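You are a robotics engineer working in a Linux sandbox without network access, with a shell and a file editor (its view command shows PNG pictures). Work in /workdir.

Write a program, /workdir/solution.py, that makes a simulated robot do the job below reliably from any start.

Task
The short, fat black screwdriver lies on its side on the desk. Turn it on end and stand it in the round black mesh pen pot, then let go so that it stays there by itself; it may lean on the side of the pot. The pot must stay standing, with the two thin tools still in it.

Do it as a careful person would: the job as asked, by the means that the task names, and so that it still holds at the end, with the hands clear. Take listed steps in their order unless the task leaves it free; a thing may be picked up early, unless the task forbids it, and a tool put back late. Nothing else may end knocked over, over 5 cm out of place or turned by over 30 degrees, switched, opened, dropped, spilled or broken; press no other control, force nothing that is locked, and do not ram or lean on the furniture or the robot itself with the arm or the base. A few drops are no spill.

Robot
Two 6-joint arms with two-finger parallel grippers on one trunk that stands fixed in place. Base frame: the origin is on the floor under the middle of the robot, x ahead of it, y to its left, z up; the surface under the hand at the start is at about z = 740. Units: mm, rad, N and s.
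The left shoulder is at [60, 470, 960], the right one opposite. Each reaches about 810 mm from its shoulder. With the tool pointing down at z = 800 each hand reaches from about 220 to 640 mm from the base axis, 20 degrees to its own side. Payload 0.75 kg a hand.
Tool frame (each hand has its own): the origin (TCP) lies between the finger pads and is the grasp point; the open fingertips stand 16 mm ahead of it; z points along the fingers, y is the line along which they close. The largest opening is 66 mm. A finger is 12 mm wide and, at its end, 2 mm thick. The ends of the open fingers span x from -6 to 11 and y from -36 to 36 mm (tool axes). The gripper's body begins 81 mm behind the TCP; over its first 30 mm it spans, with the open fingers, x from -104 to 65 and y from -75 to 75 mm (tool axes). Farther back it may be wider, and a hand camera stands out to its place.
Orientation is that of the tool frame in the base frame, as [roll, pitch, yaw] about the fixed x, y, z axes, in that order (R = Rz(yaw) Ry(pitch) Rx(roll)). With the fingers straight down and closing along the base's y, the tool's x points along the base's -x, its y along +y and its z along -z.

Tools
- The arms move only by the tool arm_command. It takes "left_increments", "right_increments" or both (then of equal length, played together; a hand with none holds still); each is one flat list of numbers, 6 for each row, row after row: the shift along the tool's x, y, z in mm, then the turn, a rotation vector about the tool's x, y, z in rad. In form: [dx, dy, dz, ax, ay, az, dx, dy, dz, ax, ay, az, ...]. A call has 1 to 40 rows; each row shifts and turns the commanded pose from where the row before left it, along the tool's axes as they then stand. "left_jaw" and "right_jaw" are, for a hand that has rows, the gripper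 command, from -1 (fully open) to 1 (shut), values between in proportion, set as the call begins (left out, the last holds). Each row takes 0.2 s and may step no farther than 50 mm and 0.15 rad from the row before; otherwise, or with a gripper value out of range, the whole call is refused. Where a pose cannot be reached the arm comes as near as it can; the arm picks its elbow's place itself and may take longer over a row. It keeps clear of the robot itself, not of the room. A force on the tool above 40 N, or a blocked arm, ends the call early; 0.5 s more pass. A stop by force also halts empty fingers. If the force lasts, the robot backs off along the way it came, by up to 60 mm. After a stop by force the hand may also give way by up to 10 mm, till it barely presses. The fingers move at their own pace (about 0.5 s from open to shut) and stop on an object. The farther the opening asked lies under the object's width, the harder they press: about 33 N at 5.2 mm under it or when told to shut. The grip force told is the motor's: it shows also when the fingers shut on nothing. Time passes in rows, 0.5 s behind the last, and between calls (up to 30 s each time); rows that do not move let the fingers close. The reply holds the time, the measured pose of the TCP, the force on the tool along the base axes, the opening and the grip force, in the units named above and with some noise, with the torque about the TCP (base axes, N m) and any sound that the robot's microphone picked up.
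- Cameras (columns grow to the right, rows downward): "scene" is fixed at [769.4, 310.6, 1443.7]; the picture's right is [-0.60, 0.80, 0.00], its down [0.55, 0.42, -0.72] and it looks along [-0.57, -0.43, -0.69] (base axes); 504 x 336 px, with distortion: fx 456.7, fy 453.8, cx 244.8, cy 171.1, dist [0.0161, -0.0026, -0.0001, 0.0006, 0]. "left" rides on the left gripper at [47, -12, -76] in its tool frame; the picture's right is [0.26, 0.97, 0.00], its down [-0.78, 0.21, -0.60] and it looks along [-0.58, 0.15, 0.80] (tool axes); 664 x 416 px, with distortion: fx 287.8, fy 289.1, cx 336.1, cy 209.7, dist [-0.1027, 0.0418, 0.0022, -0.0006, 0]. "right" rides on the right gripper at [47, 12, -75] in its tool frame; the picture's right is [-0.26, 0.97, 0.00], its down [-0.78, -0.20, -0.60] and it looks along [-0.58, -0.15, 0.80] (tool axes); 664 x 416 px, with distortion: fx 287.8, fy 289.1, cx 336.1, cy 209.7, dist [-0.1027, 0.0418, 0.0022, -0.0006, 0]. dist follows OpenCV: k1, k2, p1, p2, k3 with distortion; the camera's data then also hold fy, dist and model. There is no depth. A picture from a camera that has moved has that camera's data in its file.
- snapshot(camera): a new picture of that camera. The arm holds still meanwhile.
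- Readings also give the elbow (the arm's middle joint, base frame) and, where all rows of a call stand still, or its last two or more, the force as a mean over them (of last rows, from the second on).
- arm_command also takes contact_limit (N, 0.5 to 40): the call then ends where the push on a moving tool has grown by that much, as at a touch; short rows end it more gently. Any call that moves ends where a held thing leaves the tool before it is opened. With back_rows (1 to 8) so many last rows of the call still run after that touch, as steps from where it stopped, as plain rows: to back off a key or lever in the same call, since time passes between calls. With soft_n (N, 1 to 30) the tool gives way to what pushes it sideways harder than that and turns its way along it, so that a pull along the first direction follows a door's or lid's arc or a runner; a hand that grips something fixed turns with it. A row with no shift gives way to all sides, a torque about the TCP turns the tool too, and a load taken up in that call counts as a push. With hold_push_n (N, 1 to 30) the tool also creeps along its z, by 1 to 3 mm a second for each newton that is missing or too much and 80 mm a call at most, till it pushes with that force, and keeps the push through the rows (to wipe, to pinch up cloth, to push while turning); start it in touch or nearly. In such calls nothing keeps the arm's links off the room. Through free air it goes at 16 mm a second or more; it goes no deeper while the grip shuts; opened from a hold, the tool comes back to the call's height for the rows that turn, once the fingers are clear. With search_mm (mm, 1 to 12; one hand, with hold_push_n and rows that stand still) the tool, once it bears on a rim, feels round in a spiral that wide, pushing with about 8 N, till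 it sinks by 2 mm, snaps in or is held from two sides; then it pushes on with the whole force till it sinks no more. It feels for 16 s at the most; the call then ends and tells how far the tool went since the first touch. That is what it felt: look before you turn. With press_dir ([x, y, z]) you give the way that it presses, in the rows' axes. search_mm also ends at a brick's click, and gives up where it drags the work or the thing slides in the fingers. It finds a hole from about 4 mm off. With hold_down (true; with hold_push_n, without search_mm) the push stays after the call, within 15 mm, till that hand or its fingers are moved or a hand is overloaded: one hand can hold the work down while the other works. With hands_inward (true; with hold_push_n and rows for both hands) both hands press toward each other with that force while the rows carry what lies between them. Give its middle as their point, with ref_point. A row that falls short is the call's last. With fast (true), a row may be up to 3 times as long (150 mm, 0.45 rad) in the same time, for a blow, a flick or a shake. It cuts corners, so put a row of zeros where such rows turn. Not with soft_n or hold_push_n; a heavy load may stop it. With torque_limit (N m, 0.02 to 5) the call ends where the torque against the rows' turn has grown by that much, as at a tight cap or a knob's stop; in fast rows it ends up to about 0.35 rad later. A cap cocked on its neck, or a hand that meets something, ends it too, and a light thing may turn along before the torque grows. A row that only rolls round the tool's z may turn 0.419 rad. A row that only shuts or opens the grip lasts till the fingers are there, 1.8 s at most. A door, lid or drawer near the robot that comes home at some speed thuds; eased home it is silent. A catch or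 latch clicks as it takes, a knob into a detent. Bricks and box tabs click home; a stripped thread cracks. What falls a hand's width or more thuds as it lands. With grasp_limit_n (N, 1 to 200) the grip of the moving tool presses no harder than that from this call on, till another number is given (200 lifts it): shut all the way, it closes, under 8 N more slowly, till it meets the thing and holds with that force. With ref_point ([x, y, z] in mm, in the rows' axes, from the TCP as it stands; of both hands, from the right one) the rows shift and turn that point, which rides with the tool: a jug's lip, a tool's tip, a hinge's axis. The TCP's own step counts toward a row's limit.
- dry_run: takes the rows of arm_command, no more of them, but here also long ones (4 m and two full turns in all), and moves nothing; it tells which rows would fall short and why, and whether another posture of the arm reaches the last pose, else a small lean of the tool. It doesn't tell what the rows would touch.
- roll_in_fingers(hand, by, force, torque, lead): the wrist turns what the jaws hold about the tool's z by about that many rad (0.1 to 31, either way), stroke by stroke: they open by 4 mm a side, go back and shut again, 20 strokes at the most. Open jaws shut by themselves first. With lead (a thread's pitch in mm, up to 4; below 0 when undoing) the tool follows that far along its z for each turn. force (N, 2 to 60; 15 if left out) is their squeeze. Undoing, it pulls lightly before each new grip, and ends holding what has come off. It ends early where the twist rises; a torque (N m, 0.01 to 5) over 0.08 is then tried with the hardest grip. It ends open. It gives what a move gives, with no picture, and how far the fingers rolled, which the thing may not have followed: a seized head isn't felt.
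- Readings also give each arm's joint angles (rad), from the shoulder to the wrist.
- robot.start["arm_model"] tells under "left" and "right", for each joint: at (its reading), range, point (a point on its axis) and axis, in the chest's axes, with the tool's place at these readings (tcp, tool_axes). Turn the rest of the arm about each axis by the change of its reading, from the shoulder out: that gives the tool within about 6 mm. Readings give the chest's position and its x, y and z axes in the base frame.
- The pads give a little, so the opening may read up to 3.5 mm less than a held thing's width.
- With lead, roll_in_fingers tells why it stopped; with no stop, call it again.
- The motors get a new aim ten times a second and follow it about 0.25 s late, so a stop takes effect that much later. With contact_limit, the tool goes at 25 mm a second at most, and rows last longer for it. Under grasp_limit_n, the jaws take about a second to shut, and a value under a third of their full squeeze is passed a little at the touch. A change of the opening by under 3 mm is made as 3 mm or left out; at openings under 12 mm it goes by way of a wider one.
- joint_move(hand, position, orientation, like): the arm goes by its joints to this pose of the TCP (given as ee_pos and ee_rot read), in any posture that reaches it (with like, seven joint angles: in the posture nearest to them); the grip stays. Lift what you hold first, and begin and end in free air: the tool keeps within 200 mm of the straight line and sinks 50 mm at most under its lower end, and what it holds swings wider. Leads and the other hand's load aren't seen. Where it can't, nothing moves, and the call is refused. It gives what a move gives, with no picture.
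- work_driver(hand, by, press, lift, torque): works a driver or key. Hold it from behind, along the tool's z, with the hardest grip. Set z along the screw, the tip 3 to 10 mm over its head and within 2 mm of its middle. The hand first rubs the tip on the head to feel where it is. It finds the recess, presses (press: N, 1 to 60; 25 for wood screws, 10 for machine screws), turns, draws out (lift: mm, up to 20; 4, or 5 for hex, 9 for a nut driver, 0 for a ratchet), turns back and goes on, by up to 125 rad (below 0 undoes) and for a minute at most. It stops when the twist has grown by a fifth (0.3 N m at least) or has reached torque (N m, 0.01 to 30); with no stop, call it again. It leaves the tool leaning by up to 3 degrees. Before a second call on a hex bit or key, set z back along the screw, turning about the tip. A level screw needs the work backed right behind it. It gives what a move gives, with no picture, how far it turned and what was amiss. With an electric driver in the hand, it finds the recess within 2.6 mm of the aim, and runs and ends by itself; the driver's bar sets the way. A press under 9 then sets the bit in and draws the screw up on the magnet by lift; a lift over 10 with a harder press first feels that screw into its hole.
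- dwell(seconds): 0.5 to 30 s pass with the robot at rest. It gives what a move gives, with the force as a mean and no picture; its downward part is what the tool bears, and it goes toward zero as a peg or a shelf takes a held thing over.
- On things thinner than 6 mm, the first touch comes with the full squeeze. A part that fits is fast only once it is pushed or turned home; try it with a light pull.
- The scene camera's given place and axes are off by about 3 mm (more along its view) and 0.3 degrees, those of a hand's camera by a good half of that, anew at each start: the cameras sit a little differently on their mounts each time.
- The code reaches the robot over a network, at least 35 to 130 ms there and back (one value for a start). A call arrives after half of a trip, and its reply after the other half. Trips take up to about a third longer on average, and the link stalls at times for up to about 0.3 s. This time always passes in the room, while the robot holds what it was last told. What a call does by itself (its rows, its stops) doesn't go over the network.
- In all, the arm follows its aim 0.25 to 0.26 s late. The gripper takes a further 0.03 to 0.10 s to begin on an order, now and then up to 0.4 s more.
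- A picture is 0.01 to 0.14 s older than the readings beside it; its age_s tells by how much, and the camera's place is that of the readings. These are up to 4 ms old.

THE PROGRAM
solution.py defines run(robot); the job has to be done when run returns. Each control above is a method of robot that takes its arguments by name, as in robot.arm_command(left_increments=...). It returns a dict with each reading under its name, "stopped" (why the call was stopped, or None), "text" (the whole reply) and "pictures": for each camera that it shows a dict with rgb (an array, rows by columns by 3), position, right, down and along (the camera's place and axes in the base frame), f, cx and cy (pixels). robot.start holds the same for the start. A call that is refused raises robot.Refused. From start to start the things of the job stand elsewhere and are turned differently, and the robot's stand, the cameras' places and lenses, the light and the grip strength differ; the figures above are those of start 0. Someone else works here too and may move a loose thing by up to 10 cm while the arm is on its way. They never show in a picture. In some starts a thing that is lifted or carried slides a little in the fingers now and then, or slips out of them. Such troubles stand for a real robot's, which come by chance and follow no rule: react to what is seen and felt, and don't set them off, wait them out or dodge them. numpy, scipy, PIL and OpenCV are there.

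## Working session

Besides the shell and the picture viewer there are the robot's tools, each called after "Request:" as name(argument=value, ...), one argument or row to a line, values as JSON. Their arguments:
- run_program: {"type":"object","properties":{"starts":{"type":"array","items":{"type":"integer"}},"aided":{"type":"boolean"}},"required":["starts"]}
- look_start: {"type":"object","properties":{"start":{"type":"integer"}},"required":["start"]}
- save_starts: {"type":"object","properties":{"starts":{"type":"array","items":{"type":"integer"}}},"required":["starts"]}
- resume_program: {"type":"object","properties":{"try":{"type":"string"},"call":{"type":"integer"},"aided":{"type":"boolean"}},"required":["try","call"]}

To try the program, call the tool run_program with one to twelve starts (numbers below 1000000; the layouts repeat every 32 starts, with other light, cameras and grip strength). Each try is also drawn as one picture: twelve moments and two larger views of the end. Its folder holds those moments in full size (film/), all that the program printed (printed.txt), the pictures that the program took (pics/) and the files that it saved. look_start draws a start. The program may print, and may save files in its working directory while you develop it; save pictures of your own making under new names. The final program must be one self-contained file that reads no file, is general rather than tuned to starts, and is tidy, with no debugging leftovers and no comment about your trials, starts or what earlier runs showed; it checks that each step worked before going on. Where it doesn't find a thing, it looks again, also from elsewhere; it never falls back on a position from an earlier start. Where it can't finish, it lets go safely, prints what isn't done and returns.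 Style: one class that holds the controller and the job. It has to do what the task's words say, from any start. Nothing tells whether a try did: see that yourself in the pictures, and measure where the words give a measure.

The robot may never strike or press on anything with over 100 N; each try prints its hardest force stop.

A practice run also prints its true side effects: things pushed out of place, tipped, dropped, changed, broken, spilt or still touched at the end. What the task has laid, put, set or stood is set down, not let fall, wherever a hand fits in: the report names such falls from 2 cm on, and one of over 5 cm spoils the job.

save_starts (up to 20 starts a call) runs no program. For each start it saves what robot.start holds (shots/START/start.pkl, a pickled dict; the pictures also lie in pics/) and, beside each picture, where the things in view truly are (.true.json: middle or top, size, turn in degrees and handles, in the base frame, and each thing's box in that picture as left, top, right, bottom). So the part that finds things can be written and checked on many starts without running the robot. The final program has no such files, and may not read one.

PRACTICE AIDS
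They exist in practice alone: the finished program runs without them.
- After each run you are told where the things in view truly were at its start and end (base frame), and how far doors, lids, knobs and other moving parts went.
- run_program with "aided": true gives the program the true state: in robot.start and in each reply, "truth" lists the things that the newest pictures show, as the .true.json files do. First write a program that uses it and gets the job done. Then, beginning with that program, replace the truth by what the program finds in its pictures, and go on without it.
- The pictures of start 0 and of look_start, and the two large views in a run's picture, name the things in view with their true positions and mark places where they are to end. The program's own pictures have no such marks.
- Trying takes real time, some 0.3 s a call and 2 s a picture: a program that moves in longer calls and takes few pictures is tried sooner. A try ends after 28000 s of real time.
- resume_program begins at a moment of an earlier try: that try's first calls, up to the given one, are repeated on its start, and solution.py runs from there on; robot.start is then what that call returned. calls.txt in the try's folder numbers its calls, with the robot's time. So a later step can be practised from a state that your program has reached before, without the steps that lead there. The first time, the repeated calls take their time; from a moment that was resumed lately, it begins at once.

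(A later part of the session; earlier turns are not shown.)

View /workdir/pics/m.png

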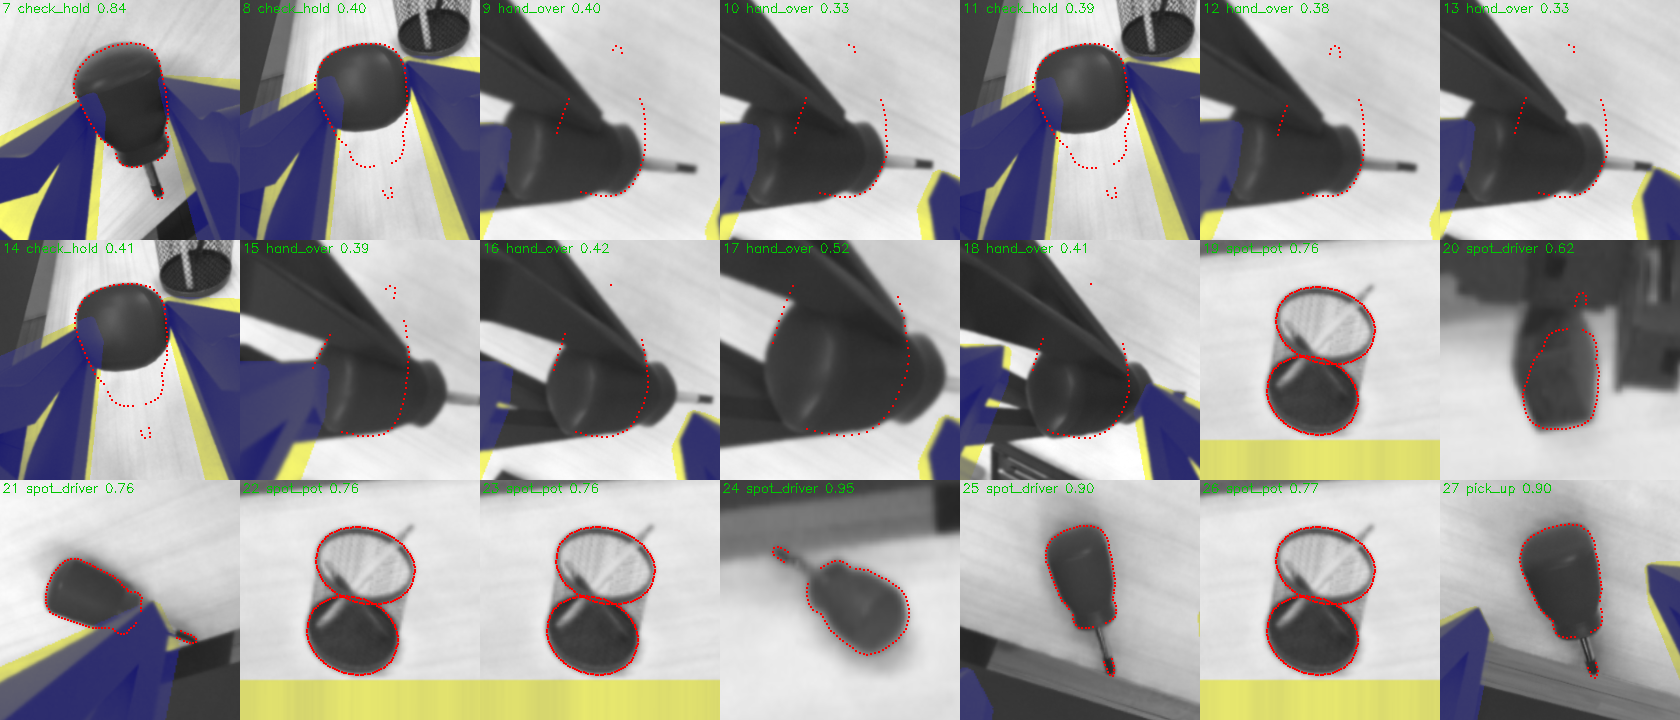

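```bash
cd /workdir && cat src/a_geom.py && cat src/b_vision.py
```

```text
"""Stand the stubby screwdriver in the mesh pen pot.

The screwdriver is shorter than the pot is deep, so it can only be set on the pot's
floor by a hand that holds it end-on. The right hand picks it up from above and offers
its butt to the left hand, which lowers it tip first between the two thin tools.
Both things are found by fitting their outlines to the pictures.
Units: mm, rad, N; angles in degrees where the name or the docstring says so.
"""
import itertools

import cv2
import numpy as np
from scipy.spatial.transform import Rotation

UP = np.array([0.0, 0.0, 1.0])
DESK_Z = 740.0
MAX_STEPS, MAX_SETBACKS = 40, 12

# The robot.
UPPER_ARM, FOREARM, WRIST_TO_TCP = 305.8, 300.0, 199.7
WRIST_TO_TOOL = np.array([[0.0, 0.0, 1.0], [0.0, 1.0, 0.0], [-1.0, 0.0, 0.0]])
EASY_SPAN, MAX_SPAN = 555.0, 592.0  # from shoulder to wrist; a stretched arm reads its friction as force
JOINT_FRICTION = np.array([2.5, 15.0, 5.0, 2.5, 4.0, 2.0]) * 1e-3  # by how much a moving joint trails its aim
HAND_DOWN = np.diag([-1.0, 1.0, -1.0])
FULL_OPENING = 66.0
PLATE_EDGE_X, PLATE_TOP_Z = 177.0, 833.0

# The screwdriver's frame: origin in the middle of the handle, x toward the tip,
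# z across the handle's thinner way, which is up when it lies on the desk.
BUTT_X, TIP_X = -27.0, 68.0
HANDLE_WIDTH = 32.3  # the fingers read more across its wider way and less across its thinner way
LYING_Z, LYING_DIP_DEG = DESK_Z + 15.5, 6.0

# The pot's frame: origin in the middle of its mouth, z up.
POT_RADIUS, POT_HEIGHT, POT_DEPTH = 40.0, 98.0, 95.0
MOUTH_Z = DESK_Z + POT_HEIGHT
TOOLS_ABOVE_MOUTH = 26.0


def unit(v):
    return np.asarray(v, float) / np.linalg.norm(v)


def heading(degrees):
    return np.array([np.cos(np.radians(degrees)), np.sin(np.radians(degrees)), 0.0])


def bearing(v):
    """The direction of a vector seen from above, in degrees."""
    return np.degrees(np.arctan2(v[1], v[0]))


def turn(axis, degrees):
    return Rotation.from_euler(axis, degrees, degrees=True).as_matrix()


def frame(z, x):
    """The rotation with this z axis whose x axis lies nearest to x."""
    z = unit(z)
    y = unit(np.cross(z, x))
    return np.column_stack([np.cross(y, z), y, z])


def degrees_between(rot_a, rot_b):
    return np.degrees(Rotation.from_matrix(rot_a.T @ rot_b).magnitude())


def gap_to_edge(beside, above):
    """How near points come to a body, from how far they lie beside and above it; below 0 is inside."""
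    outside = np.hypot(np.maximum(beside, 0), np.maximum(above, 0))
    return np.min(outside + np.minimum(np.maximum(beside, above), 0))


def handle_part(profile):
    """Surface points of a part with a rounded-square section, from (x, half width)."""
    angle = np.linspace(0, 2 * np.pi, 32, endpoint=False)
    cos, sin = np.cos(angle), np.sin(angle)
    bulge = (np.abs(cos) ** 2.7 + np.abs(sin) ** 2.7) ** (-1 / 2.7)
    return np.vstack([np.column_stack([np.full(32, x), r * bulge * cos, 0.93 * r * bulge * sin])
                      for x, r in profile])


def band(radius, low, high):
    angle = np.linspace(0, 2 * np.pi, 60, endpoint=False)
    return np.vstack([np.column_stack([radius * np.cos(angle), radius * np.sin(angle), np.full(60, z)])
                      for z in (low, high)])


def finger_parts(opening):
    """The corners of the two fingers in the tool frame."""
    corners = np.array([[-5, 0, 17], [7, 0, 17], [-5, 3, 17], [7, 3, 17],
                        [-17, 0, -58], [29, 0, -58], [-17, 32, -58], [29, 32, -58]], float)
    corners[:, 1] += opening / 2
    return [corners, corners * [1, -1, 1]]


def box_points(*ranges):
    ticks = [np.linspace(low, high, int((high - low) / 18) + 2) for low, high in ranges]
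    return np.array(list(itertools.product(*ticks)))


def lying(yaw):
    """The screwdriver's rotation when it lies on the desk, its tip toward yaw degrees."""
    return turn("z", yaw) @ turn("y", LYING_DIP_DEG)


# A model is a list of convex parts: (points, shows an outline, hides what is behind it).
DRIVER = [
    (handle_part([(-27, 7), (-26, 10), (-24, 13.9), (-21, 16.5), (-18, 17.4),
                  (-7, 17.2), (4, 16.3), (10, 14.2), (14, 12.3)]), True, True),
    (handle_part([(14, 12.3), (20, 13.5), (23, 12.7), (26, 5)]), True, True),
    (handle_part([(26, 3), (53, 3)]), False, True),
    (handle_part([(53, 2.6), (64, 2.4), (67, 0.8)]), True, True),
]
POT = [(band(POT_RADIUS, -5.5, -0.5), True, False),
       (band(POT_RADIUS - 0.5, -POT_HEIGHT, 7.5 - POT_HEIGHT), True, False)]
# The hand without its fingers, in the tool frame: rail, bracket, camera and wrist.
HAND_BODY = np.vstack([box_points((-32, 32), (-75, 75), (-111, -81)),
                       box_points((-104, -32), (-26, 26), (-135, -81)),
                       box_points((32, 65), (-30, 30), (-100, -64)),
                       box_points((-40, 40), (-40, 40), (-235, -111))])


def make_view(picture):
    """Undistort a picture and work out where it shows black things, wood and red."""
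    height, width = picture["rgb"].shape[:2]
    lens = np.array([[picture["f"], 0, picture["cx"]],
                     [0, picture.get("fy", picture["f"]), picture["cy"]], [0, 0, 1.0]])
    pad = 24
    ideal = np.array([[picture["f"], 0, picture["cx"] + pad],
                      [0, picture["f"], picture["cy"] + pad], [0, 0, 1.0]])
    u, v = cv2.initUndistortRectifyMap(lens, np.array(picture.get("dist", [0] * 5), float), None,
                                       ideal, (width + 2 * pad, height + 2 * pad), cv2.CV_32FC1)
    rgb = cv2.remap(np.asarray(picture["rgb"], np.float32), u, v, cv2.INTER_LINEAR,
                    borderMode=cv2.BORDER_REPLICATE)
    seen = ((u > 1) & (u < width - 2) & (v > 1) & (v < height - 2)).astype(np.uint8)
    seen[[0, -1]] = seen[:, [0, -1]] = 0
    red, green, blue = cv2.split(rgb)
    warmth = red - 0.6 * blue
    orange = (red > 1.7 * blue) & (red > 90) & (green > 0.4 * red) & (green < 0.9 * red)
    warmth /= np.median(warmth[orange]) if orange.sum() > 500 else 170.0
    return {
        "eye": np.array(picture["position"], float),
        "axes": np.array([picture["right"], picture["down"], picture["along"]], float),
        "f": picture["f"], "centre": ideal[:2, 2], "seen": seen, "warmth": warmth,
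        "black": np.clip((0.55 - warmth) / 0.25, 0, 1) * np.clip((150 - green) / 50, 0, 1),
        "wood": np.clip((warmth - 0.3) / 0.2, 0, 1) * np.clip(((red - blue) / (red + 10) - 0.25) / 0.2, 0, 1),
        "red": np.clip(((red - green) / (red + 15) - 0.4) / 0.15, 0, 1)
        * np.clip((0.25 - (green - blue) / (red + 15)) / 0.1, 0, 1),
    }


def project(view, points):
    local = (points - view["eye"]) @ view["axes"].T
    return view["f"] * local[..., :2] / np.maximum(local[..., 2:], 5.0) + view["centre"]


def pixels_per_mm(view, point):
    return view["f"] / max((point - view["eye"]) @ view["axes"][2], 5.0)


def lookup(image, pixels):
    """The nearest pixels' values; outside the image, those of its border."""
    index = np.rint(pixels).astype(int)
    return image[np.clip(index[..., 1], 0, image.shape[0] - 1), np.clip(index[..., 0], 0, image.shape[1] - 1)]


def blank_out(view, points, margin):
    """Mark what a convex body hides as not seen."""
    hull = cv2.convexHull(np.rint(project(view, points)).astype(np.int32))
    cv2.fillConvexPoly(view["seen"], hull, 0)
    cv2.polylines(view["seen"], [hull], True, 0, 2 * margin)


def outline(view, model, pos, rot, spacing):
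    """Points on a model's outline, spacing mm apart, and their outward normals in the picture."""
    scale = pixels_per_mm(view, pos)
    hulls = []
    for points, _, _ in model:
        points = points @ rot.T + pos
        pixels = project(view, points)
        order = cv2.convexHull(pixels.astype(np.float32), returnPoints=False)[:, 0]
        order = np.append(order, order[0])
        edges = np.diff(pixels[order], axis=0)
        lengths = np.linalg.norm(edges, axis=1) + 1e-9
        hulls.append((points[order], pixels[order], edges[:, ::-1] * [1, -1] / lengths[:, None], lengths))
    all_points, all_normals = [], []
    for i, (points, _, normals, lengths) in enumerate(hulls):
        if not model[i][1]:
            continue
        ends = np.cumsum(lengths)
        count = int(np.clip(ends[-1] / (spacing * scale), 4, 200))
        along = (np.arange(count) + 0.5) * ends[-1] / count
        edge = np.searchsorted(ends, along)
        share = ((ends[edge] - along) / lengths[edge])[:, None]
        samples = share * points[edge] + (1 - share) * points[edge + 1]
        pixels = project(view, samples)
        free = np.ones(count, bool)
        for j, (_, corners, sides, _) in enumerate(hulls):
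            if j != i and model[j][2]:
                free &= (pixels @ sides.T - np.sum(corners[:-1] * sides, axis=1)).max(axis=1) > 0.3 * scale
        all_points.append(samples[free])
        all_normals.append(normals[edge][free])
    return np.vstack(all_points), np.vstack(all_normals)


def slide(view, model, pos, rot, span, step):
    """Slide a model's outline over the picture to where it best parts black from wood.

    Gives the score and the ray from the camera through the model's origin there.
    """
    scale = pixels_per_mm(view, pos)
    points, normals = outline(view, model, pos, rot, 5.0)
    ticks = np.arange(-span, span + 0.1, step) * scale
    shifts = np.stack(np.meshgrid(ticks, ticks), axis=-1).reshape(-1, 1, 2)
    pixels = project(view, points) + shifts
    inner, outer = pixels - normals * max(1.8 * scale, 1.0), pixels + normals * max(3.0 * scale, 2.0)
    seen = lookup(view["seen"], outer)
    hits = (lookup(view["black"], inner) * lookup(view["wood"], outer) * seen).sum(axis=1)
    scores = hits / (0.5 * seen.sum(axis=1) + 0.5 * len(points) + 1e-9)
    best = np.argmax(scores)
    pixel = project(view, pos) + shifts[best, 0]
    return scores[best], unit(np.append((pixel - view["centre"]) / view["f"], 1.0) @ view["axes"])


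def find_edges(view, pixels, normals, reach, scale):
    """How far along each normal black gives way to wood, whether it does, and whether that is in view."""
    depth = int(np.clip(round(2.4 * scale), 3, 6))
    half = int(2 * max(reach * scale, 2.0))
    ticks = 0.5 * np.arange(-half - depth, half + depth + 1)
    lines = (pixels[:, None] + ticks[:, None] * normals[:, None]).astype(np.float32)
    values = cv2.remap(view["warmth"], lines[..., 0], lines[..., 1], cv2.INTER_LINEAR,
                       borderMode=cv2.BORDER_REPLICATE)
    means = np.lib.stride_tricks.sliding_window_view(values, depth, axis=1).mean(axis=2)
    inside, outside = means[:, :-depth - 1], means[:, depth + 1:]
    ticks = ticks[depth:-depth]
    rise = (outside - inside) * (inside < 0.55)
    best = np.argmax(rise * (1 - 0.3 * (ticks / ticks[-1]) ** 2), axis=1)
    seen = lookup(view["seen"], pixels + 2 * normals) > 0
    found = seen & (rise[np.arange(len(best)), best] > 0.14) & (best > 0) & (best < len(ticks) - 1)
    return ticks[best], found, seen


def fit(view, model, pos, rot, slack_mm, slack_deg, start=None):
    """Fit a model's outline to the picture, near an expected pose.

    slack_mm (base axes) and slack_deg (the model's axes) tell how far off that pose may be.
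    Gives pos, rot, match (the share of the visible outline that lies on an edge) and shown
    (the share of the outline that is in view).
    """
    stiffness = 1 / np.concatenate([np.broadcast_to(slack_mm, 3), np.radians(np.broadcast_to(slack_deg, 3))]) ** 2
    at, facing = np.array(pos if start is None else start, float), rot
    match = shown = 0.0
    for reach in (6, 5, 4, 3, 2.5, 2, 2, 2):
        scale = pixels_per_mm(view, at)
        points, normals = outline(view, model, at, facing, 1.5)
        if len(points) < 10:
            break
        pixels = project(view, points)
        gaps, found, seen = find_edges(view, pixels, normals, reach, scale)
        match = np.sum(found & (np.abs(gaps) <= max(0.9 * scale, 1.0))) / max(seen.sum(), 1)
        shown = seen.mean()
        nudges = [np.broadcast_to(axis, points.shape) for axis in np.eye(3)]
        nudges += [np.cross(axis, points - at) for axis in facing.T]
        slopes = np.column_stack([np.sum((project(view, points + 1e-3 * n) - pixels) * normals, axis=1) / 1e-3
                                  for n in nudges])
        noise = max(0.2 * reach * scale, 0.7)
        weights = found / (1 + (gaps / noise) ** 2) / max(1.5, scale) ** 2
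        drift = np.concatenate([at - pos, Rotation.from_matrix(rot.T @ facing).as_rotvec()])
        change = np.linalg.solve(slopes.T @ (weights[:, None] * slopes) + np.diag(stiffness),
                                 slopes.T @ (weights * gaps) - stiffness * drift)
        at, facing = at + change[:3], facing @ Rotation.from_rotvec(change[3:]).as_matrix()
    return {"pos": at, "rot": facing, "match": match, "shown": shown}


def track(view, model, pos, rot, slack_mm, slack_deg):
    """Like fit, for a thing that may lie a few centimetres from where it is expected."""
    _, ray = slide(view, model, pos, rot, 2 * np.max(slack_mm), 1.5)
    distance = np.linalg.norm(pos - view["eye"])
    fits = [fit(view, model, pos, rot, slack_mm, slack_deg, start)
            for start in [pos] + [view["eye"] + ray * distance * k for k in (0.93, 1.0, 1.07)]]
    return max(fits, key=merit)


def merit(found):
    return found["match"] * np.sqrt(found["shown"])


def search(view, model, height, rots, slack_mm, slack_deg):
    """The best fit of a model, in any of these rotations, anywhere on the desk; None if there is none."""
    tile = 50.0
    around = np.array([[x, y, 0.0] for x in range(-50, 51, 5) for y in range(-50, 51, 5)])
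    guesses = []
    for x, y in itertools.product(np.arange(200, 701, tile), np.arange(-550, 551, tile)):
        pos = np.array([x, y, height])
        pixels = project(view, pos + around)
        seen = lookup(view["seen"], pixels)
        if np.mean(seen * lookup(view["black"], pixels)) < 0.04 or np.mean(seen * lookup(view["wood"], pixels)) < 0.2:
            continue
        score, ray, rot = max(((*slide(view, model, pos, rot, 0.6 * tile, 3.0), rot) for rot in rots),
                              key=lambda guess: guess[0])
        if ray[2] < -0.15:
            guesses.append((score, view["eye"] + ray * (height - view["eye"][2]) / ray[2], rot))
    guesses.sort(key=lambda guess: -guess[0])
    twists = (0, 180, -15, 15) if len(rots) > 1 else (0,)
    fits = [fit(view, model, pos, turn("z", twist) @ rot, slack_mm, slack_deg)
            for _, pos, rot in guesses[:4] for twist in twists]
    return max(fits, key=merit, default=None)


def find_red_tool(view, pot):
    """The bearings, in degrees from the pot's axis, of the red tool's foot and top; None if it is not seen."""
    bearings = np.arange(0, 360, 5)
    ring = np.array([heading(b) for b in bearings])
    feet, tops = 31 * ring - (POT_DEPTH - 3) * UP, 32 * ring
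    share = np.linspace(0.05, 0.95, 24)[:, None]
    rods = feet[:, None, None] * (1 - share) + tops[None, :, None] * share
    pixels = project(view, rods @ pot["rot"].T + pot["pos"])
    redness = lookup(cv2.GaussianBlur(view["red"], (0, 0), pixels_per_mm(view, pot["pos"])), pixels).mean(axis=2)
    scores = (redness - 0.2) * np.linalg.norm(pixels[:, :, -1] - pixels[:, :, 0], axis=2)
    foot, top = np.unravel_index(np.argmax(scores), scores.shape)
    return (bearings[foot], bearings[top]) if redness[foot, top] > 0.25 else None


def handle_in_pot(view, pot):
    """Whether the pot shows, beside its dark floor, a solid black patch like the screwdriver's handle."""
    blank_out(view, POT[1][0] @ pot["rot"].T + pot["pos"], 1)
    disc = np.array([r * heading(b) for r in (0.3, 0.65, 1.0) for b in range(0, 360, 20)])
    places = (21 * disc - 16 * UP) @ pot["rot"].T + pot["pos"]
    pixels = project(view, places)[:, None] + 11 * pixels_per_mm(view, pot["pos"]) * disc[:, :2]
    return (lookup(view["black"], pixels) * lookup(view["seen"], pixels)).mean(axis=1).max() > 0.7
```

```bash
cd /workdir && cat src/c_kin.py && cat src/z_dev.py && cat build.sh ed.py lg
```

```text
def joints_for(shoulder, pos, rot):
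    """Waist, shoulder, elbow and the three wrist angles for a pose, and the wrist's distance."""
    arm = pos - WRIST_TO_TCP * rot[:, 2] - shoulder
    span = np.linalg.norm(arm)
    elbow = np.arccos(np.clip((span ** 2 - UPPER_ARM ** 2 - FOREARM ** 2) / (2 * UPPER_ARM * FOREARM), -1, 1))
    waist = np.arctan2(arm[1], arm[0])
    lift = np.arcsin(arm[2] / span) + np.arctan2(FOREARM * np.sin(elbow), UPPER_ARM + FOREARM * np.cos(elbow))
    forearm = Rotation.from_euler("ZY", [waist, elbow - lift])
    wrist = (forearm.inv() * Rotation.from_matrix(rot @ WRIST_TO_TOOL.T)).as_euler("XYX")
    return np.array([waist, lift, elbow, *wrist]), span


def pose_for(shoulder, joints):
    waist, lift, elbow = joints[:3]
    forearm = Rotation.from_euler("ZY", [waist, elbow - lift])
    rot = (forearm * Rotation.from_euler("XYX", joints[3:])).as_matrix() @ WRIST_TO_TOOL
    upper_arm = Rotation.from_euler("ZY", [waist, -lift]).apply([UPPER_ARM, 0, 0])
    return shoulder + upper_arm + forearm.apply([FOREARM, 0, 0]) + WRIST_TO_TCP * rot[:, 2], rot




# ---- development wrapper ----
import pickle, sys, traceback
np.set_printoptions(precision=1, suppress=True, linewidth=200)
_TILES = []
def _draw(v, m, f, label):
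    g = np.clip(v['warmth']*200+20, 0, 255).astype(np.uint8); im = np.dstack([g, g, g]); im[v['seen'] == 0, 0] = 110
    P, N = outline(v, m, f['pos'], f['rot'], 2.); uv = project(v, P)
    if len(uv) < 3: return
    c = (uv.min(0)+uv.max(0))/2; w = min(np.ptp(uv, axis=0).max()*1.5+10, 600); k = 240/w
    im = cv2.warpAffine(im, np.array([[k, 0, 120-k*c[0]], [0, k, 120-k*c[1]]]), (240, 240))
    for u in np.rint((uv-c)*k+120).astype(int):
        if 0 <= u[0] < 239 and 0 <= u[1] < 239: im[u[1]:u[1]+2, u[0]:u[0]+2] = (0, 0, 255)
    cv2.putText(im, f'{len(_TILES)} {label} {merit(f):.2f}', (2, 12), 0, .42, (0, 200, 0), 1); _TILES.append(im)
def _wrap(fn):
    def g(v, m, *a):
        f = fn(v, m, *a); who = sys._getframe(1).f_code.co_name
        if f is None: print('  ', fn.__name__, who, None); return f
        ax = f['rot'][:, 2 if m is POT else 0]
        print(f'   #{len(_TILES)}', fn.__name__, who, v.get('cam'), 'pot' if m is POT else 'drv', f['pos'], 'az %.0f el %.0f' % (bearing(ax), np.degrees(np.arcsin(min(ax[2], 1)))), 'm %.2f s %.2f' % (f['match'], f['shown']),
              ('d ' + str(f['pos']-a[0])) if fn.__name__ == 'track' else '')
        _draw(v, m, f, who); return f
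    return g
track = _wrap(track); search = _wrap(search)
class Dev(Job):
    def __init__(s, robot):
        s.log = []; s.truth = {}; super().__init__(robot); s.upd(robot.start)
        class R:
            def __getattr__(_, n):
                a = getattr(robot, n)
                if n not in ('snapshot', 'arm_command', 'dwell'): return a
                def call(**k):
                    r = a(**k); s.upd(r)
                    if n == 'snapshot':
                        s.log.append((k['camera'], {**{a: b for a, b in s.state.items() if a != 'pictures'}, **r})); s.tell(k['camera'])
                    else:
                        extra = {a: b for a, b in r.items() if not a.startswith(('left', 'right', 'chest')) and a not in ('text', 'stops so far', 'stopped', 'time_s', 'truth', 'pictures') and b}
                        if extra: print('   EXTRA', r['time_s'], extra)
                    return r
                return call
        s.robot = R()
    def upd(s, r):
        for q in r.get('truth') or []: s.truth[q['name']] = q
    def tell(s, cam):
        T = s.truth
        if 'pen pot' in T and 'stubby screwdriver' in T and 'pin vice' in T and 'fibreglass brush' in T:
            d = T['stubby screwdriver']; C = np.array(T['pen pot']['centre'])*[1, 1, 0]; c = np.array(d['centre']); h = np.array(d['handles'][0]) if d.get('handles') else c
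            near = np.linalg.norm((c-C)[:2]) < 60
            print(f'      [{len(s.log)-1}] TRUE drv', (c-C if near else c+(h-c)*.78), 'tilt', d['tilt'], 'pot', C[:2], T['pen pot']['tilt'], *([np.array(T[n]['centre'])-C for n in ('fibreglass brush', 'pin vice')] if near else []))
    def look(s, c):
        v = super().look(c); v['cam'] = f'{c}[{len(s.log)-1}]'; return v
    def follow(s, h, poses):
        try: super().follow(h, poses)
        finally:
            p, R = s.pose(h); print(' ', sys._getframe(1).f_code.co_name, h[0], 't%.1f' % s.state['time_s'], len(poses), p, 'err', p-poses[-1][0], '%.1f' % degrees_between(R, poses[-1][1]), 'F', s.state[h+'_wrist_force'], 'w', s.state[h+'_width'])
    def jaws(s, h, o):
        super().jaws(h, o); print('  jaws', h, o, s.state[h+'_width'], s.state[h+'_grip_force'])
    def note_hold(s, h, d):
        super().note_hold(h, d); print('      hold', h, s.in_hand['pos'], np.degrees(np.arcsin(s.in_hand['rot'][:, 0].clip(-1, 1))))
    def plan_grip(s, d):
        r = super().plan_grip(d); print('PLAN', r); return r
    def survey_pot(s):
        r = super().survey_pot(); print('  SURVEY', r[1:]); return r
    def lower(s, *a):
        if s.truth: s.look(s.holder)
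        super().lower(*a)
        if s.truth: s.look(s.holder)
    def tip_over_floor(s, pot):
        g = super().tip_over_floor(pot); print('GAP %.1f' % g, s.truth.get('stubby screwdriver', {}).get('centre')); return g
_hip = handle_in_pot
def handle_in_pot(view, pot):
    r = _hip(view, pot)
    disc = np.array([r * heading(b) for r in (0.3, 0.65, 1.0) for b in range(0, 360, 20)])
    pixels = project(view, (21 * disc - 16 * UP) @ pot["rot"].T + pot["pos"])[:, None] + 11 * pixels_per_mm(view, pot["pos"]) * disc[:, :2]
    print('BLOB %.2f' % (lookup(view["black"], pixels) * lookup(view["seen"], pixels)).mean(axis=1).max()); return r
def _main(job): job.run()
def run(robot):
    out = sys.stdout; sys.stdout = open('dev.txt', 'w')
    job = Dev(robot)
    try: _main(job)
    except Exception: print('CRASH', traceback.format_exc())
    finally:
        sys.stdout.close(); sys.stdout = out
        print(''.join((l[:110].rstrip()+'\n') for l in open('dev.txt') if not l.startswith(' ') or 'File' in l)[-900:])
        pickle.dump(job.log, open('log.pkl', 'wb'))
        if _TILES:
            T = _TILES + [_TILES[0]*0]*(-len(_TILES) % 7)
            cv2.imwrite('fits.png', np.vstack([np.hstack(T[i:i+7]) for i in range(0, len(T), 7)]))
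cd /workdir; cat src/a_geom.py src/b_vision.py src/c_kin.py src/d_job.py > clean.py
if [ "$1" = final ]; then cp clean.py solution.py; else cat clean.py src/z_dev.py $1 > solution.py; fi
def sub(f,a,b):
    f='/workdir/src/'+f;s=open(f).read();assert s.count(a)==1,(s.count(a),a);open(f,'w').write(s.replace(a,b))
def between(f,a,b,new):
    f='/workdir/src/'+f;s=open(f).read();i=s.index(a);j=s.index(b,i) if b else len(s);open(f,'w').write(s[:i]+new+s[j:])
#!/bin/sh
# lg run start [from] [to]
tr -s ' ' < /workdir/runs/$(printf %03d $1)_start$2/dev.txt | grep -vE "~~|\^\^|File |^ self\.|^ try|^ def|^ super|^ raise" | sed 's/\[ /[/g; s/ \]/]/g; s/\. / /g; s/\.\]/]/g; s/,//g' | cut -c1-190
```

```bash
cd /workdir && sed -n 1,330p src/d_job.py
```

```text
def line(shoulder, start, end, pace):
    """Poses along a straight line, at most pace mm apart; the wrist turns as its joints allow."""
    first, last = joints_for(shoulder, *start)[0], joints_for(shoulder, *end)[0]
    short_turn = degrees_between(start[1], end[1]) < 25 and abs(last[5] - first[5]) < 2.0
    twist = Rotation.from_matrix(start[1].T @ end[1]).as_rotvec()
    rots = [pose_for(shoulder, joints)[1] for joints in np.linspace(first, last, 9)]
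    sweep = 8 * np.radians(max(degrees_between(a, b) for a, b in zip(rots, rots[1:])))
    count = int(max(np.linalg.norm(end[0] - start[0]) / pace, sweep / 0.135)) + 1
    return [(start[0] + share * (end[0] - start[0]),
             start[1] @ Rotation.from_rotvec(share * twist).as_matrix() if short_turn
             else pose_for(shoulder, first + share * (last - first))[1])
            for share in np.arange(1, count + 1) / count]


def rows_between(start, end):
    """The rows of arm_command that lead from one pose to the next."""
    shift = end[0] - start[0]
    twist = Rotation.from_matrix(start[1].T @ end[1]).as_rotvec()
    count = int(max(np.linalg.norm(shift) / 48, np.linalg.norm(twist) / 0.145)) + 1
    return [[*((start[1] @ Rotation.from_rotvec(twist * i / count).as_matrix()).T @ shift / count), *(twist / count)]
            for i in range(count)]


def grip_pose(driver, pitch, roll, yaw):
    """The hand's pose for taking the lying screwdriver by its handle, leaning by these degrees."""
    rot = turn("z", bearing(driver["rot"][:, 0])) @ turn("x", roll) @ turn("y", pitch) @ turn("z", yaw) @ HAND_DOWN
    depth = 7.0 + 14.0 * abs(np.sin(np.radians(roll)))
    return driver["pos"] - depth * rot[:, 2] - 2.0 * rot[:, 0], rot


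def backed_off(pose, distance):
    """A pose drawn back along the fingers, and a little aside so that the camera sees past them."""
    return pose[0] + pose[1] @ [0.15 * distance, 0.0, -distance], pose[1]


def end_on_pose(driver, side):
    """The hand's pose for taking the screwdriver by its butt, its camera toward side.

    The hand is askew to the screwdriver, so that the camera sees the tip past the handle.
    """
    axis = driver["rot"][:, 0]
    return driver["pos"] + (BUTT_X + 7.0) * axis, frame(axis, side) @ turn("y", -15)


class Job:
    """The controller of both arms, and the job. A step that did not work raises RuntimeError."""

    def __init__(self, robot):
        self.robot = robot
        self.state = robot.start
        self.shoulder, self.aim, self.way = {}, {}, {}
        for hand in ("left", "right"):
            self.shoulder[hand] = np.add(robot.start["chest position"], robot.start["arm_model"][hand]["point"][1])
            self.forget_aim(hand)
        self.desk_view = make_view(robot.start["pictures"]["scene"])
        self.pot = None
        self.holder = None
        self.in_hand = {"pos": np.zeros(3), "rot": np.eye(3)}
        self.maybe_in_pot = False
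        self.jams = 0

    # Moving

    def pose(self, hand):
        return (np.array(self.state[hand + "_ee_pos"], float),
                Rotation.from_euler("xyz", self.state[hand + "_ee_rot"]).as_matrix())

    def forget_aim(self, hand):
        self.aim[hand], self.way[hand] = self.pose(hand), np.zeros(6)

    def span(self, hand, pose):
        return joints_for(self.shoulder[hand], *pose)[1]

    def command(self, hand, rows, **options):
        for first in range(0, len(rows), 40):
            options[hand + "_increments"] = [float(v) for row in rows[first:first + 40] for v in row]
            self.state = self.robot.arm_command(**options)
            if self.state["stopped"]:
                self.forget_aim(hand)
                raise RuntimeError(f"the {hand} arm {self.state['stopped']}")

    def follow(self, hand, poses):
        """Lead the hand through poses, aiming ahead by each joint's sag and friction."""
        shoulder = self.shoulder[hand]
        joints = joints_for(shoulder, *self.pose(hand))[0]
        sag = joints_for(shoulder, *self.aim[hand])[0] - joints - JOINT_FRICTION * self.way[hand]
        rows = []
        for pose in poses:
            wanted = joints_for(shoulder, *pose)[0]
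            self.way[hand] = np.clip(self.way[hand] + (wanted - joints) / 0.002, -1, 1)
            aim = pose_for(shoulder, wanted + sag + JOINT_FRICTION * self.way[hand])
            rows += rows_between(self.aim[hand], aim)
            self.aim[hand], joints = aim, wanted
        self.command(hand, rows)

    def move(self, hand, pose, pace=20.0, within=4.0):
        """Go straight to a pose, and correct where the arm ends up off it, unless it is blocked."""
        for attempt in range(8):
            before = self.pose(hand)
            try:
                self.follow(hand, line(self.shoulder[hand], before, pose, pace))
            except RuntimeError:
                if "force" not in self.state["stopped"] or self.span(hand, self.pose(hand)) < EASY_SPAN:
                    raise
            pos = self.pose(hand)[0]
            if (np.linalg.norm(pos - pose[0]) < within or np.linalg.norm(pos - before[0]) < 1.0
                    or (attempt >= 2 and not self.state["stopped"])):
                break

    def shift(self, hand, by, pace=15.0):
        pos, rot = self.pose(hand)
        self.move(hand, self.pulled_in(hand, (pos + by, rot)), pace, within=10.0)

    def pulled_in(self, hand, pose):
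        """The pose, moved toward the shoulder as far as the arm's length demands."""
        arm = pose[0] - WRIST_TO_TCP * pose[1][:, 2] - self.shoulder[hand]
        excess = np.hypot(*arm[:2]) - np.sqrt(EASY_SPAN ** 2 - arm[2] ** 2)
        return pose[0] - max(excess, 0.0) * heading(bearing(arm)), pose[1]

    def travel(self, hand, pose):
        """Go to a pose by the lowest way that keeps clear of the pot, the desk and the robot."""
        start, shoulder = self.pose(hand), self.shoulder[hand]
        enough = min(25.0, self.clearance(hand, start) - 2, self.clearance(hand, pose) - 2)
        for height in range(760, 1041, 40):
            stops = [self.pulled_in(hand, (pos + max(height - pos[2], 0.0) * UP, rot)) for pos, rot in (start, pose)]
            stops = [start, *stops, pose]
            poses = [p for a, b in zip(stops, stops[1:]) for p in line(shoulder, a, b, 28.0)]
            poses = [self.pulled_in(hand, p) for p in poses]
            if all(self.clearance(hand, p) >= enough for p in poses):
                break
        self.follow(hand, poses)
        if np.linalg.norm(self.pose(hand)[0] - pose[0]) > 6.0:
            self.move(hand, poses[-1], within=6.0)

    def park(self, hand):
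        pose = np.array([290.0, 0.7 * self.shoulder[hand][1], 1030.0]), HAND_DOWN
        if np.linalg.norm(self.pose(hand)[0] - pose[0]) > 20.0:
            self.travel(hand, pose)

    def jaws(self, hand, opening):
        """Set the fingers' opening in mm; 0 grips."""
        self.command(hand, [[0.0] * 6] * 3, **{hand + "_jaw": max(1.0 - 2.0 * opening / FULL_OPENING, -1.0)})

    def reaches(self, hand, pose):
        joints, span = joints_for(self.shoulder[hand], *pose)
        return 200 < span < MAX_SPAN and abs(joints[3]) < 2.6 and 0.4 < joints[4] < 2.1 and abs(joints[5]) < 2.98

    def clearance(self, hand, pose):
        """How far the hand and its load keep from the pot, the robot's plate and the desk."""
        front = finger_parts(50.0)
        if hand == self.holder:
            front += [points[::4] @ self.in_hand["rot"].T + self.in_hand["pos"] for points, _, _ in DRIVER]
        points = np.vstack([HAND_BODY, *front]) @ pose[1].T + pose[0]
        x, _, z = points.T
        gaps = [gap_to_edge(x - PLATE_EDGE_X, z - PLATE_TOP_Z),
                z[:len(HAND_BODY)].min() - DESK_Z, z.min() - DESK_Z + 20.0]
        if self.pot is not None:
            radial = np.linalg.norm(points[:, :2] - self.pot[:2], axis=1) - POT_RADIUS - 6.0
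            gaps.append(gap_to_edge(radial, z - MOUTH_Z - TOOLS_ABOVE_MOUTH))
        return min(gaps)

    # Looking

    def look(self, camera):
        view = make_view(self.robot.snapshot(camera=camera)["pictures"][camera])
        if camera != "scene":
            pos, rot = self.pose(camera)
            for corners in finger_parts(self.state[camera + "_width"]):
                blank_out(view, corners @ rot.T + pos, 4)
        return view

    def views(self):
        """Pictures of the desk: the fixed camera's, then the free hands' from several places."""
        yield "scene", self.look("scene")
        free = [hand for hand in ("right", "left") if hand != self.holder]
        for hand in free:
            self.park(hand)
        yield "scene", self.look("scene")
        for hand in free if self.holder is None else []:
            side = np.sign(self.shoulder[hand][1])
            for x, y in ((300, 330), (300, 180), (300, 30), (420, 80), (440, 280)):
                self.travel(hand, (np.array([x, side * y, 1000.0]), HAND_DOWN @ turn("y", 15)))
                yield hand, self.look(hand)
            self.park(hand)

    def spot_pot(self, camera, view):
        """Note where the pot stands, if this picture shows it."""
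        slack = ([40, 40, 1], 0.5) if camera == "scene" else ([20, 20, 8], 4)
        pot = search(view, POT, MOUTH_Z, [np.eye(3)], *slack)
        if pot is None or merit(pot) < 0.45:
            return None
        self.pot = pot["pos"]
        return pot

    def find_driver(self):
        """Find the pot, and the screwdriver where it lies on the desk."""
        driver = None
        for camera, view in self.views():
            pot = self.spot_pot(camera, view)
            if pot is not None:
                blank_out(view, np.vstack([points for points, _, _ in POT]) @ pot["rot"].T + pot["pos"], 1)
            driver = driver or self.spot_driver(camera, view)
            if driver is not None and self.pot is not None:
                return driver
        raise LookupError("the pot is not in sight" if self.pot is None else "the screwdriver is not in sight")

    @staticmethod
    def spot_driver(camera, view):
        slack = ([40, 40, 1], [1, 1, 40]) if camera == "scene" else ([20, 20, 8], [5, 4, 40])
        driver = search(view, DRIVER, LYING_Z, [lying(yaw) for yaw in range(0, 360, 30)], *slack)
        return driver if driver is not None and merit(driver) > 0.55 else None

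    def held_driver(self):
        """The held screwdriver's pose in the base frame, as last seen."""
        pos, rot = self.pose(self.holder)
        return {"pos": pos + rot @ self.in_hand["pos"], "rot": rot @ self.in_hand["rot"]}

    def note_hold(self, hand, driver):
        pos, rot = self.pose(hand)
        self.holder = hand
        self.in_hand = {"pos": rot.T @ (driver["pos"] - pos), "rot": rot.T @ driver["rot"]}

    def grips(self, hand):
        return 20.0 < self.state[hand + "_width"] < 42.0 and self.state[hand + "_grip_force"] > 5.0

    def feel_hold(self):
        if not self.grips(self.holder):
            raise RuntimeError(f"the {self.holder} hand has lost the screwdriver")

    def check_hold(self):
        """Feel that the screwdriver is still held and see how it sits. Gives the picture, with it blanked out."""
        hand = self.holder
        self.feel_hold()
        view, driver = self.look(hand), self.held_driver()
        unmoved = fit(view, DRIVER, driver["pos"], driver["rot"], 0.3, 0.5)
        moved = track(view, DRIVER, driver["pos"], driver["rot"], 4, 6)
        if merit(moved) > max(0.45, merit(unmoved) + 0.1):
            driver = moved
            self.note_hold(hand, driver)
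        for points, _, _ in DRIVER:
            blank_out(view, points @ driver["rot"].T + driver["pos"], 3)
        return view

    def clutter(self, place, radius):
        """The share of the desk round a place that is not seen to be bare wood."""
        rings = np.array([r * heading(b) for r in np.linspace(0.3, 1, 4) * radius for b in range(0, 360, 15)])
        pixels = project(self.desk_view, rings + [place[0], place[1], DESK_Z])
        return np.mean(np.where(lookup(self.desk_view["seen"], pixels), lookup(self.desk_view["wood"], pixels) < 0.5, 0.3))

    # Picking up

    def plan_grip(self, driver):
        """Choose the hand and its lean. A grip that does not suit the handover costs laying it down again."""
        fitting = itertools.product([0], ["right"], (0, 6, 12, 20, 28), (-16, -8, 0, 8, 16), (-12, 0, 12))
        others = itertools.product([60], ["right", "left"], range(-36, 37, 12), range(-24, 25, 8), (0, 180))
        plans = []
        for cost, hand, pitch, roll, yaw in itertools.chain(fitting, others):
            poses = [backed_off(grip_pose(driver, pitch, roll, yaw), d) for d in (0, 50, 100, 150)]
            spare = [grip_pose(driver, pitch, roll, yaw + d) for d in (-5, 5)]
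            if all(self.reaches(hand, pose) for pose in poses[:2] + spare):
                room = min(self.clearance(hand, pose) for pose in poses)
                stretch = max(self.span(hand, poses[0]) - EASY_SPAN + 5, 0)
                cost += 0.3 * abs(pitch - 10) + abs(roll) + 2 * abs((yaw + 90) % 180 - 90)
                cost += 2 * max(22 - room, 0) + 4 * max(12 - room, 0) + 0.3 * stretch + 0.03 * stretch ** 2
                if room > -8.0:
                    plans.append((cost, hand, (pitch, roll, yaw)))
        if not plans:
            raise RuntimeError("no hand can get at the screwdriver")
        return min(plans)[1:]

    def pick_up(self):
        """Take the screwdriver from above, steering by the hand's camera."""
        driver = self.find_driver()
        hand, lean = self.plan_grip(driver)
        self.park("left" if hand == "right" else "right")
        self.jaws(hand, 60.0 - abs(lean[1]) / 2 if self.clearance(hand, grip_pose(driver, *lean)) > 10.0 else 48.0)
        self.travel(hand, self.pulled_in(hand, backed_off(grip_pose(driver, *lean), 140)))
        seen = self.spot_driver(hand, self.look(hand))
        pot_before = self.pot
        self.spot_pot("scene", self.look("scene"))
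        if (seen is None or np.linalg.norm(seen["pos"] - driver["pos"]) > 40
                or degrees_between(seen["rot"], driver["rot"]) > 30 or np.linalg.norm(self.pot - pot_before) > 15):
            raise RuntimeError("the things are not where they were")
        driver = seen
        for distance, slack in ((60, 8), (28, 5), (0, 4)):
            self.move(hand, backed_off(grip_pose(driver, *lean), distance), pace=6 + distance / 4, within=3.0)
            driver = track(self.look(hand), DRIVER, driver["pos"], lying(bearing(driver["rot"][:, 0])), slack, [5, 4, 6])
            if merit(driver) < 0.4:
                raise RuntimeError("the screwdriver is not under the hand")
        if np.linalg.norm(grip_pose(driver, *lean)[0] - self.pose(hand)[0]) > 5.0:
            self.move(hand, grip_pose(driver, *lean), pace=5.0)
        self.jaws(hand, 0.0)
        if not self.grips(hand):
            raise RuntimeError("the fingers missed the handle")
        self.note_hold(hand, driver)
        self.square_up()
        self.shift(hand, 45 * UP, pace=10.0)
        self.check_hold()

    def square_up(self):
        """Shutting, the fingers have centred the handle and laid its faces against their pads."""
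        axis, pads = unit(self.in_hand["rot"][:, 0] * [1, 0, 1]), [0, 1, 0]
        thin_way = pads if self.state[self.holder + "_width"] < HANDLE_WIDTH else np.cross(axis, pads)
        self.in_hand = {"pos": self.in_hand["pos"] * [1, 0, 1], "rot": frame(thin_way, axis)}

    def held_end_on(self):
        return self.holder == "left" and self.in_hand["rot"][2, 0] > 0.7

    def butt_on_offer(self):
        """Whether the right hand holds the screwdriver so that the left can get at its butt."""
        axis = self.in_hand["rot"][:, 0]
        return self.holder == "right" and axis[0] < -0.75 and axis[2] > -0.25 and self.in_hand["pos"][0] > -7.0

    def lay_down(self):
        """Lay the screwdriver on bare desk where the right hand can take it well."""
        hand, driver = self.holder, self.held_driver()
        dip = 45.0 if self.held_end_on() else LYING_DIP_DEG
        height = max(LYING_Z, DESK_Z + TIP_X * np.sin(np.radians(dip)))
        plans = []
        for x, y, swing in itertools.product(range(300, 441, 35), range(-200, 1, 40), range(-180, 180, 30)):
            pos, yaw = np.array([x, y, height]), bearing(driver["rot"][:, 0]) + swing
            pose, next_grip = self.carrying_pose(pos, yaw, dip), grip_pose({"pos": pos, "rot": lying(yaw)}, 10, 0, 0)
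            if self.reaches(hand, pose):
                room = min(self.clearance(hand, pose), np.linalg.norm((pos - self.pot)[:2]) - 150)
                handy = self.reaches("right", next_grip) and abs(joints_for(self.shoulder["right"], *next_grip)[0][5]) < 2.6
                stretch = max(self.span(hand, pose), self.span("right", next_grip)) - EASY_SPAN + 10
                plans.append((max(20 - room, 0) + max(stretch, 0) + 100 * self.clutter(pos, 90) + 0.05 * abs(swing)
                              + 0.03 * np.linalg.norm(pos - driver["pos"]) + 50 * (not handy), pose))
        if not plans:
            raise RuntimeError("there is no place to lay the screwdriver")
```

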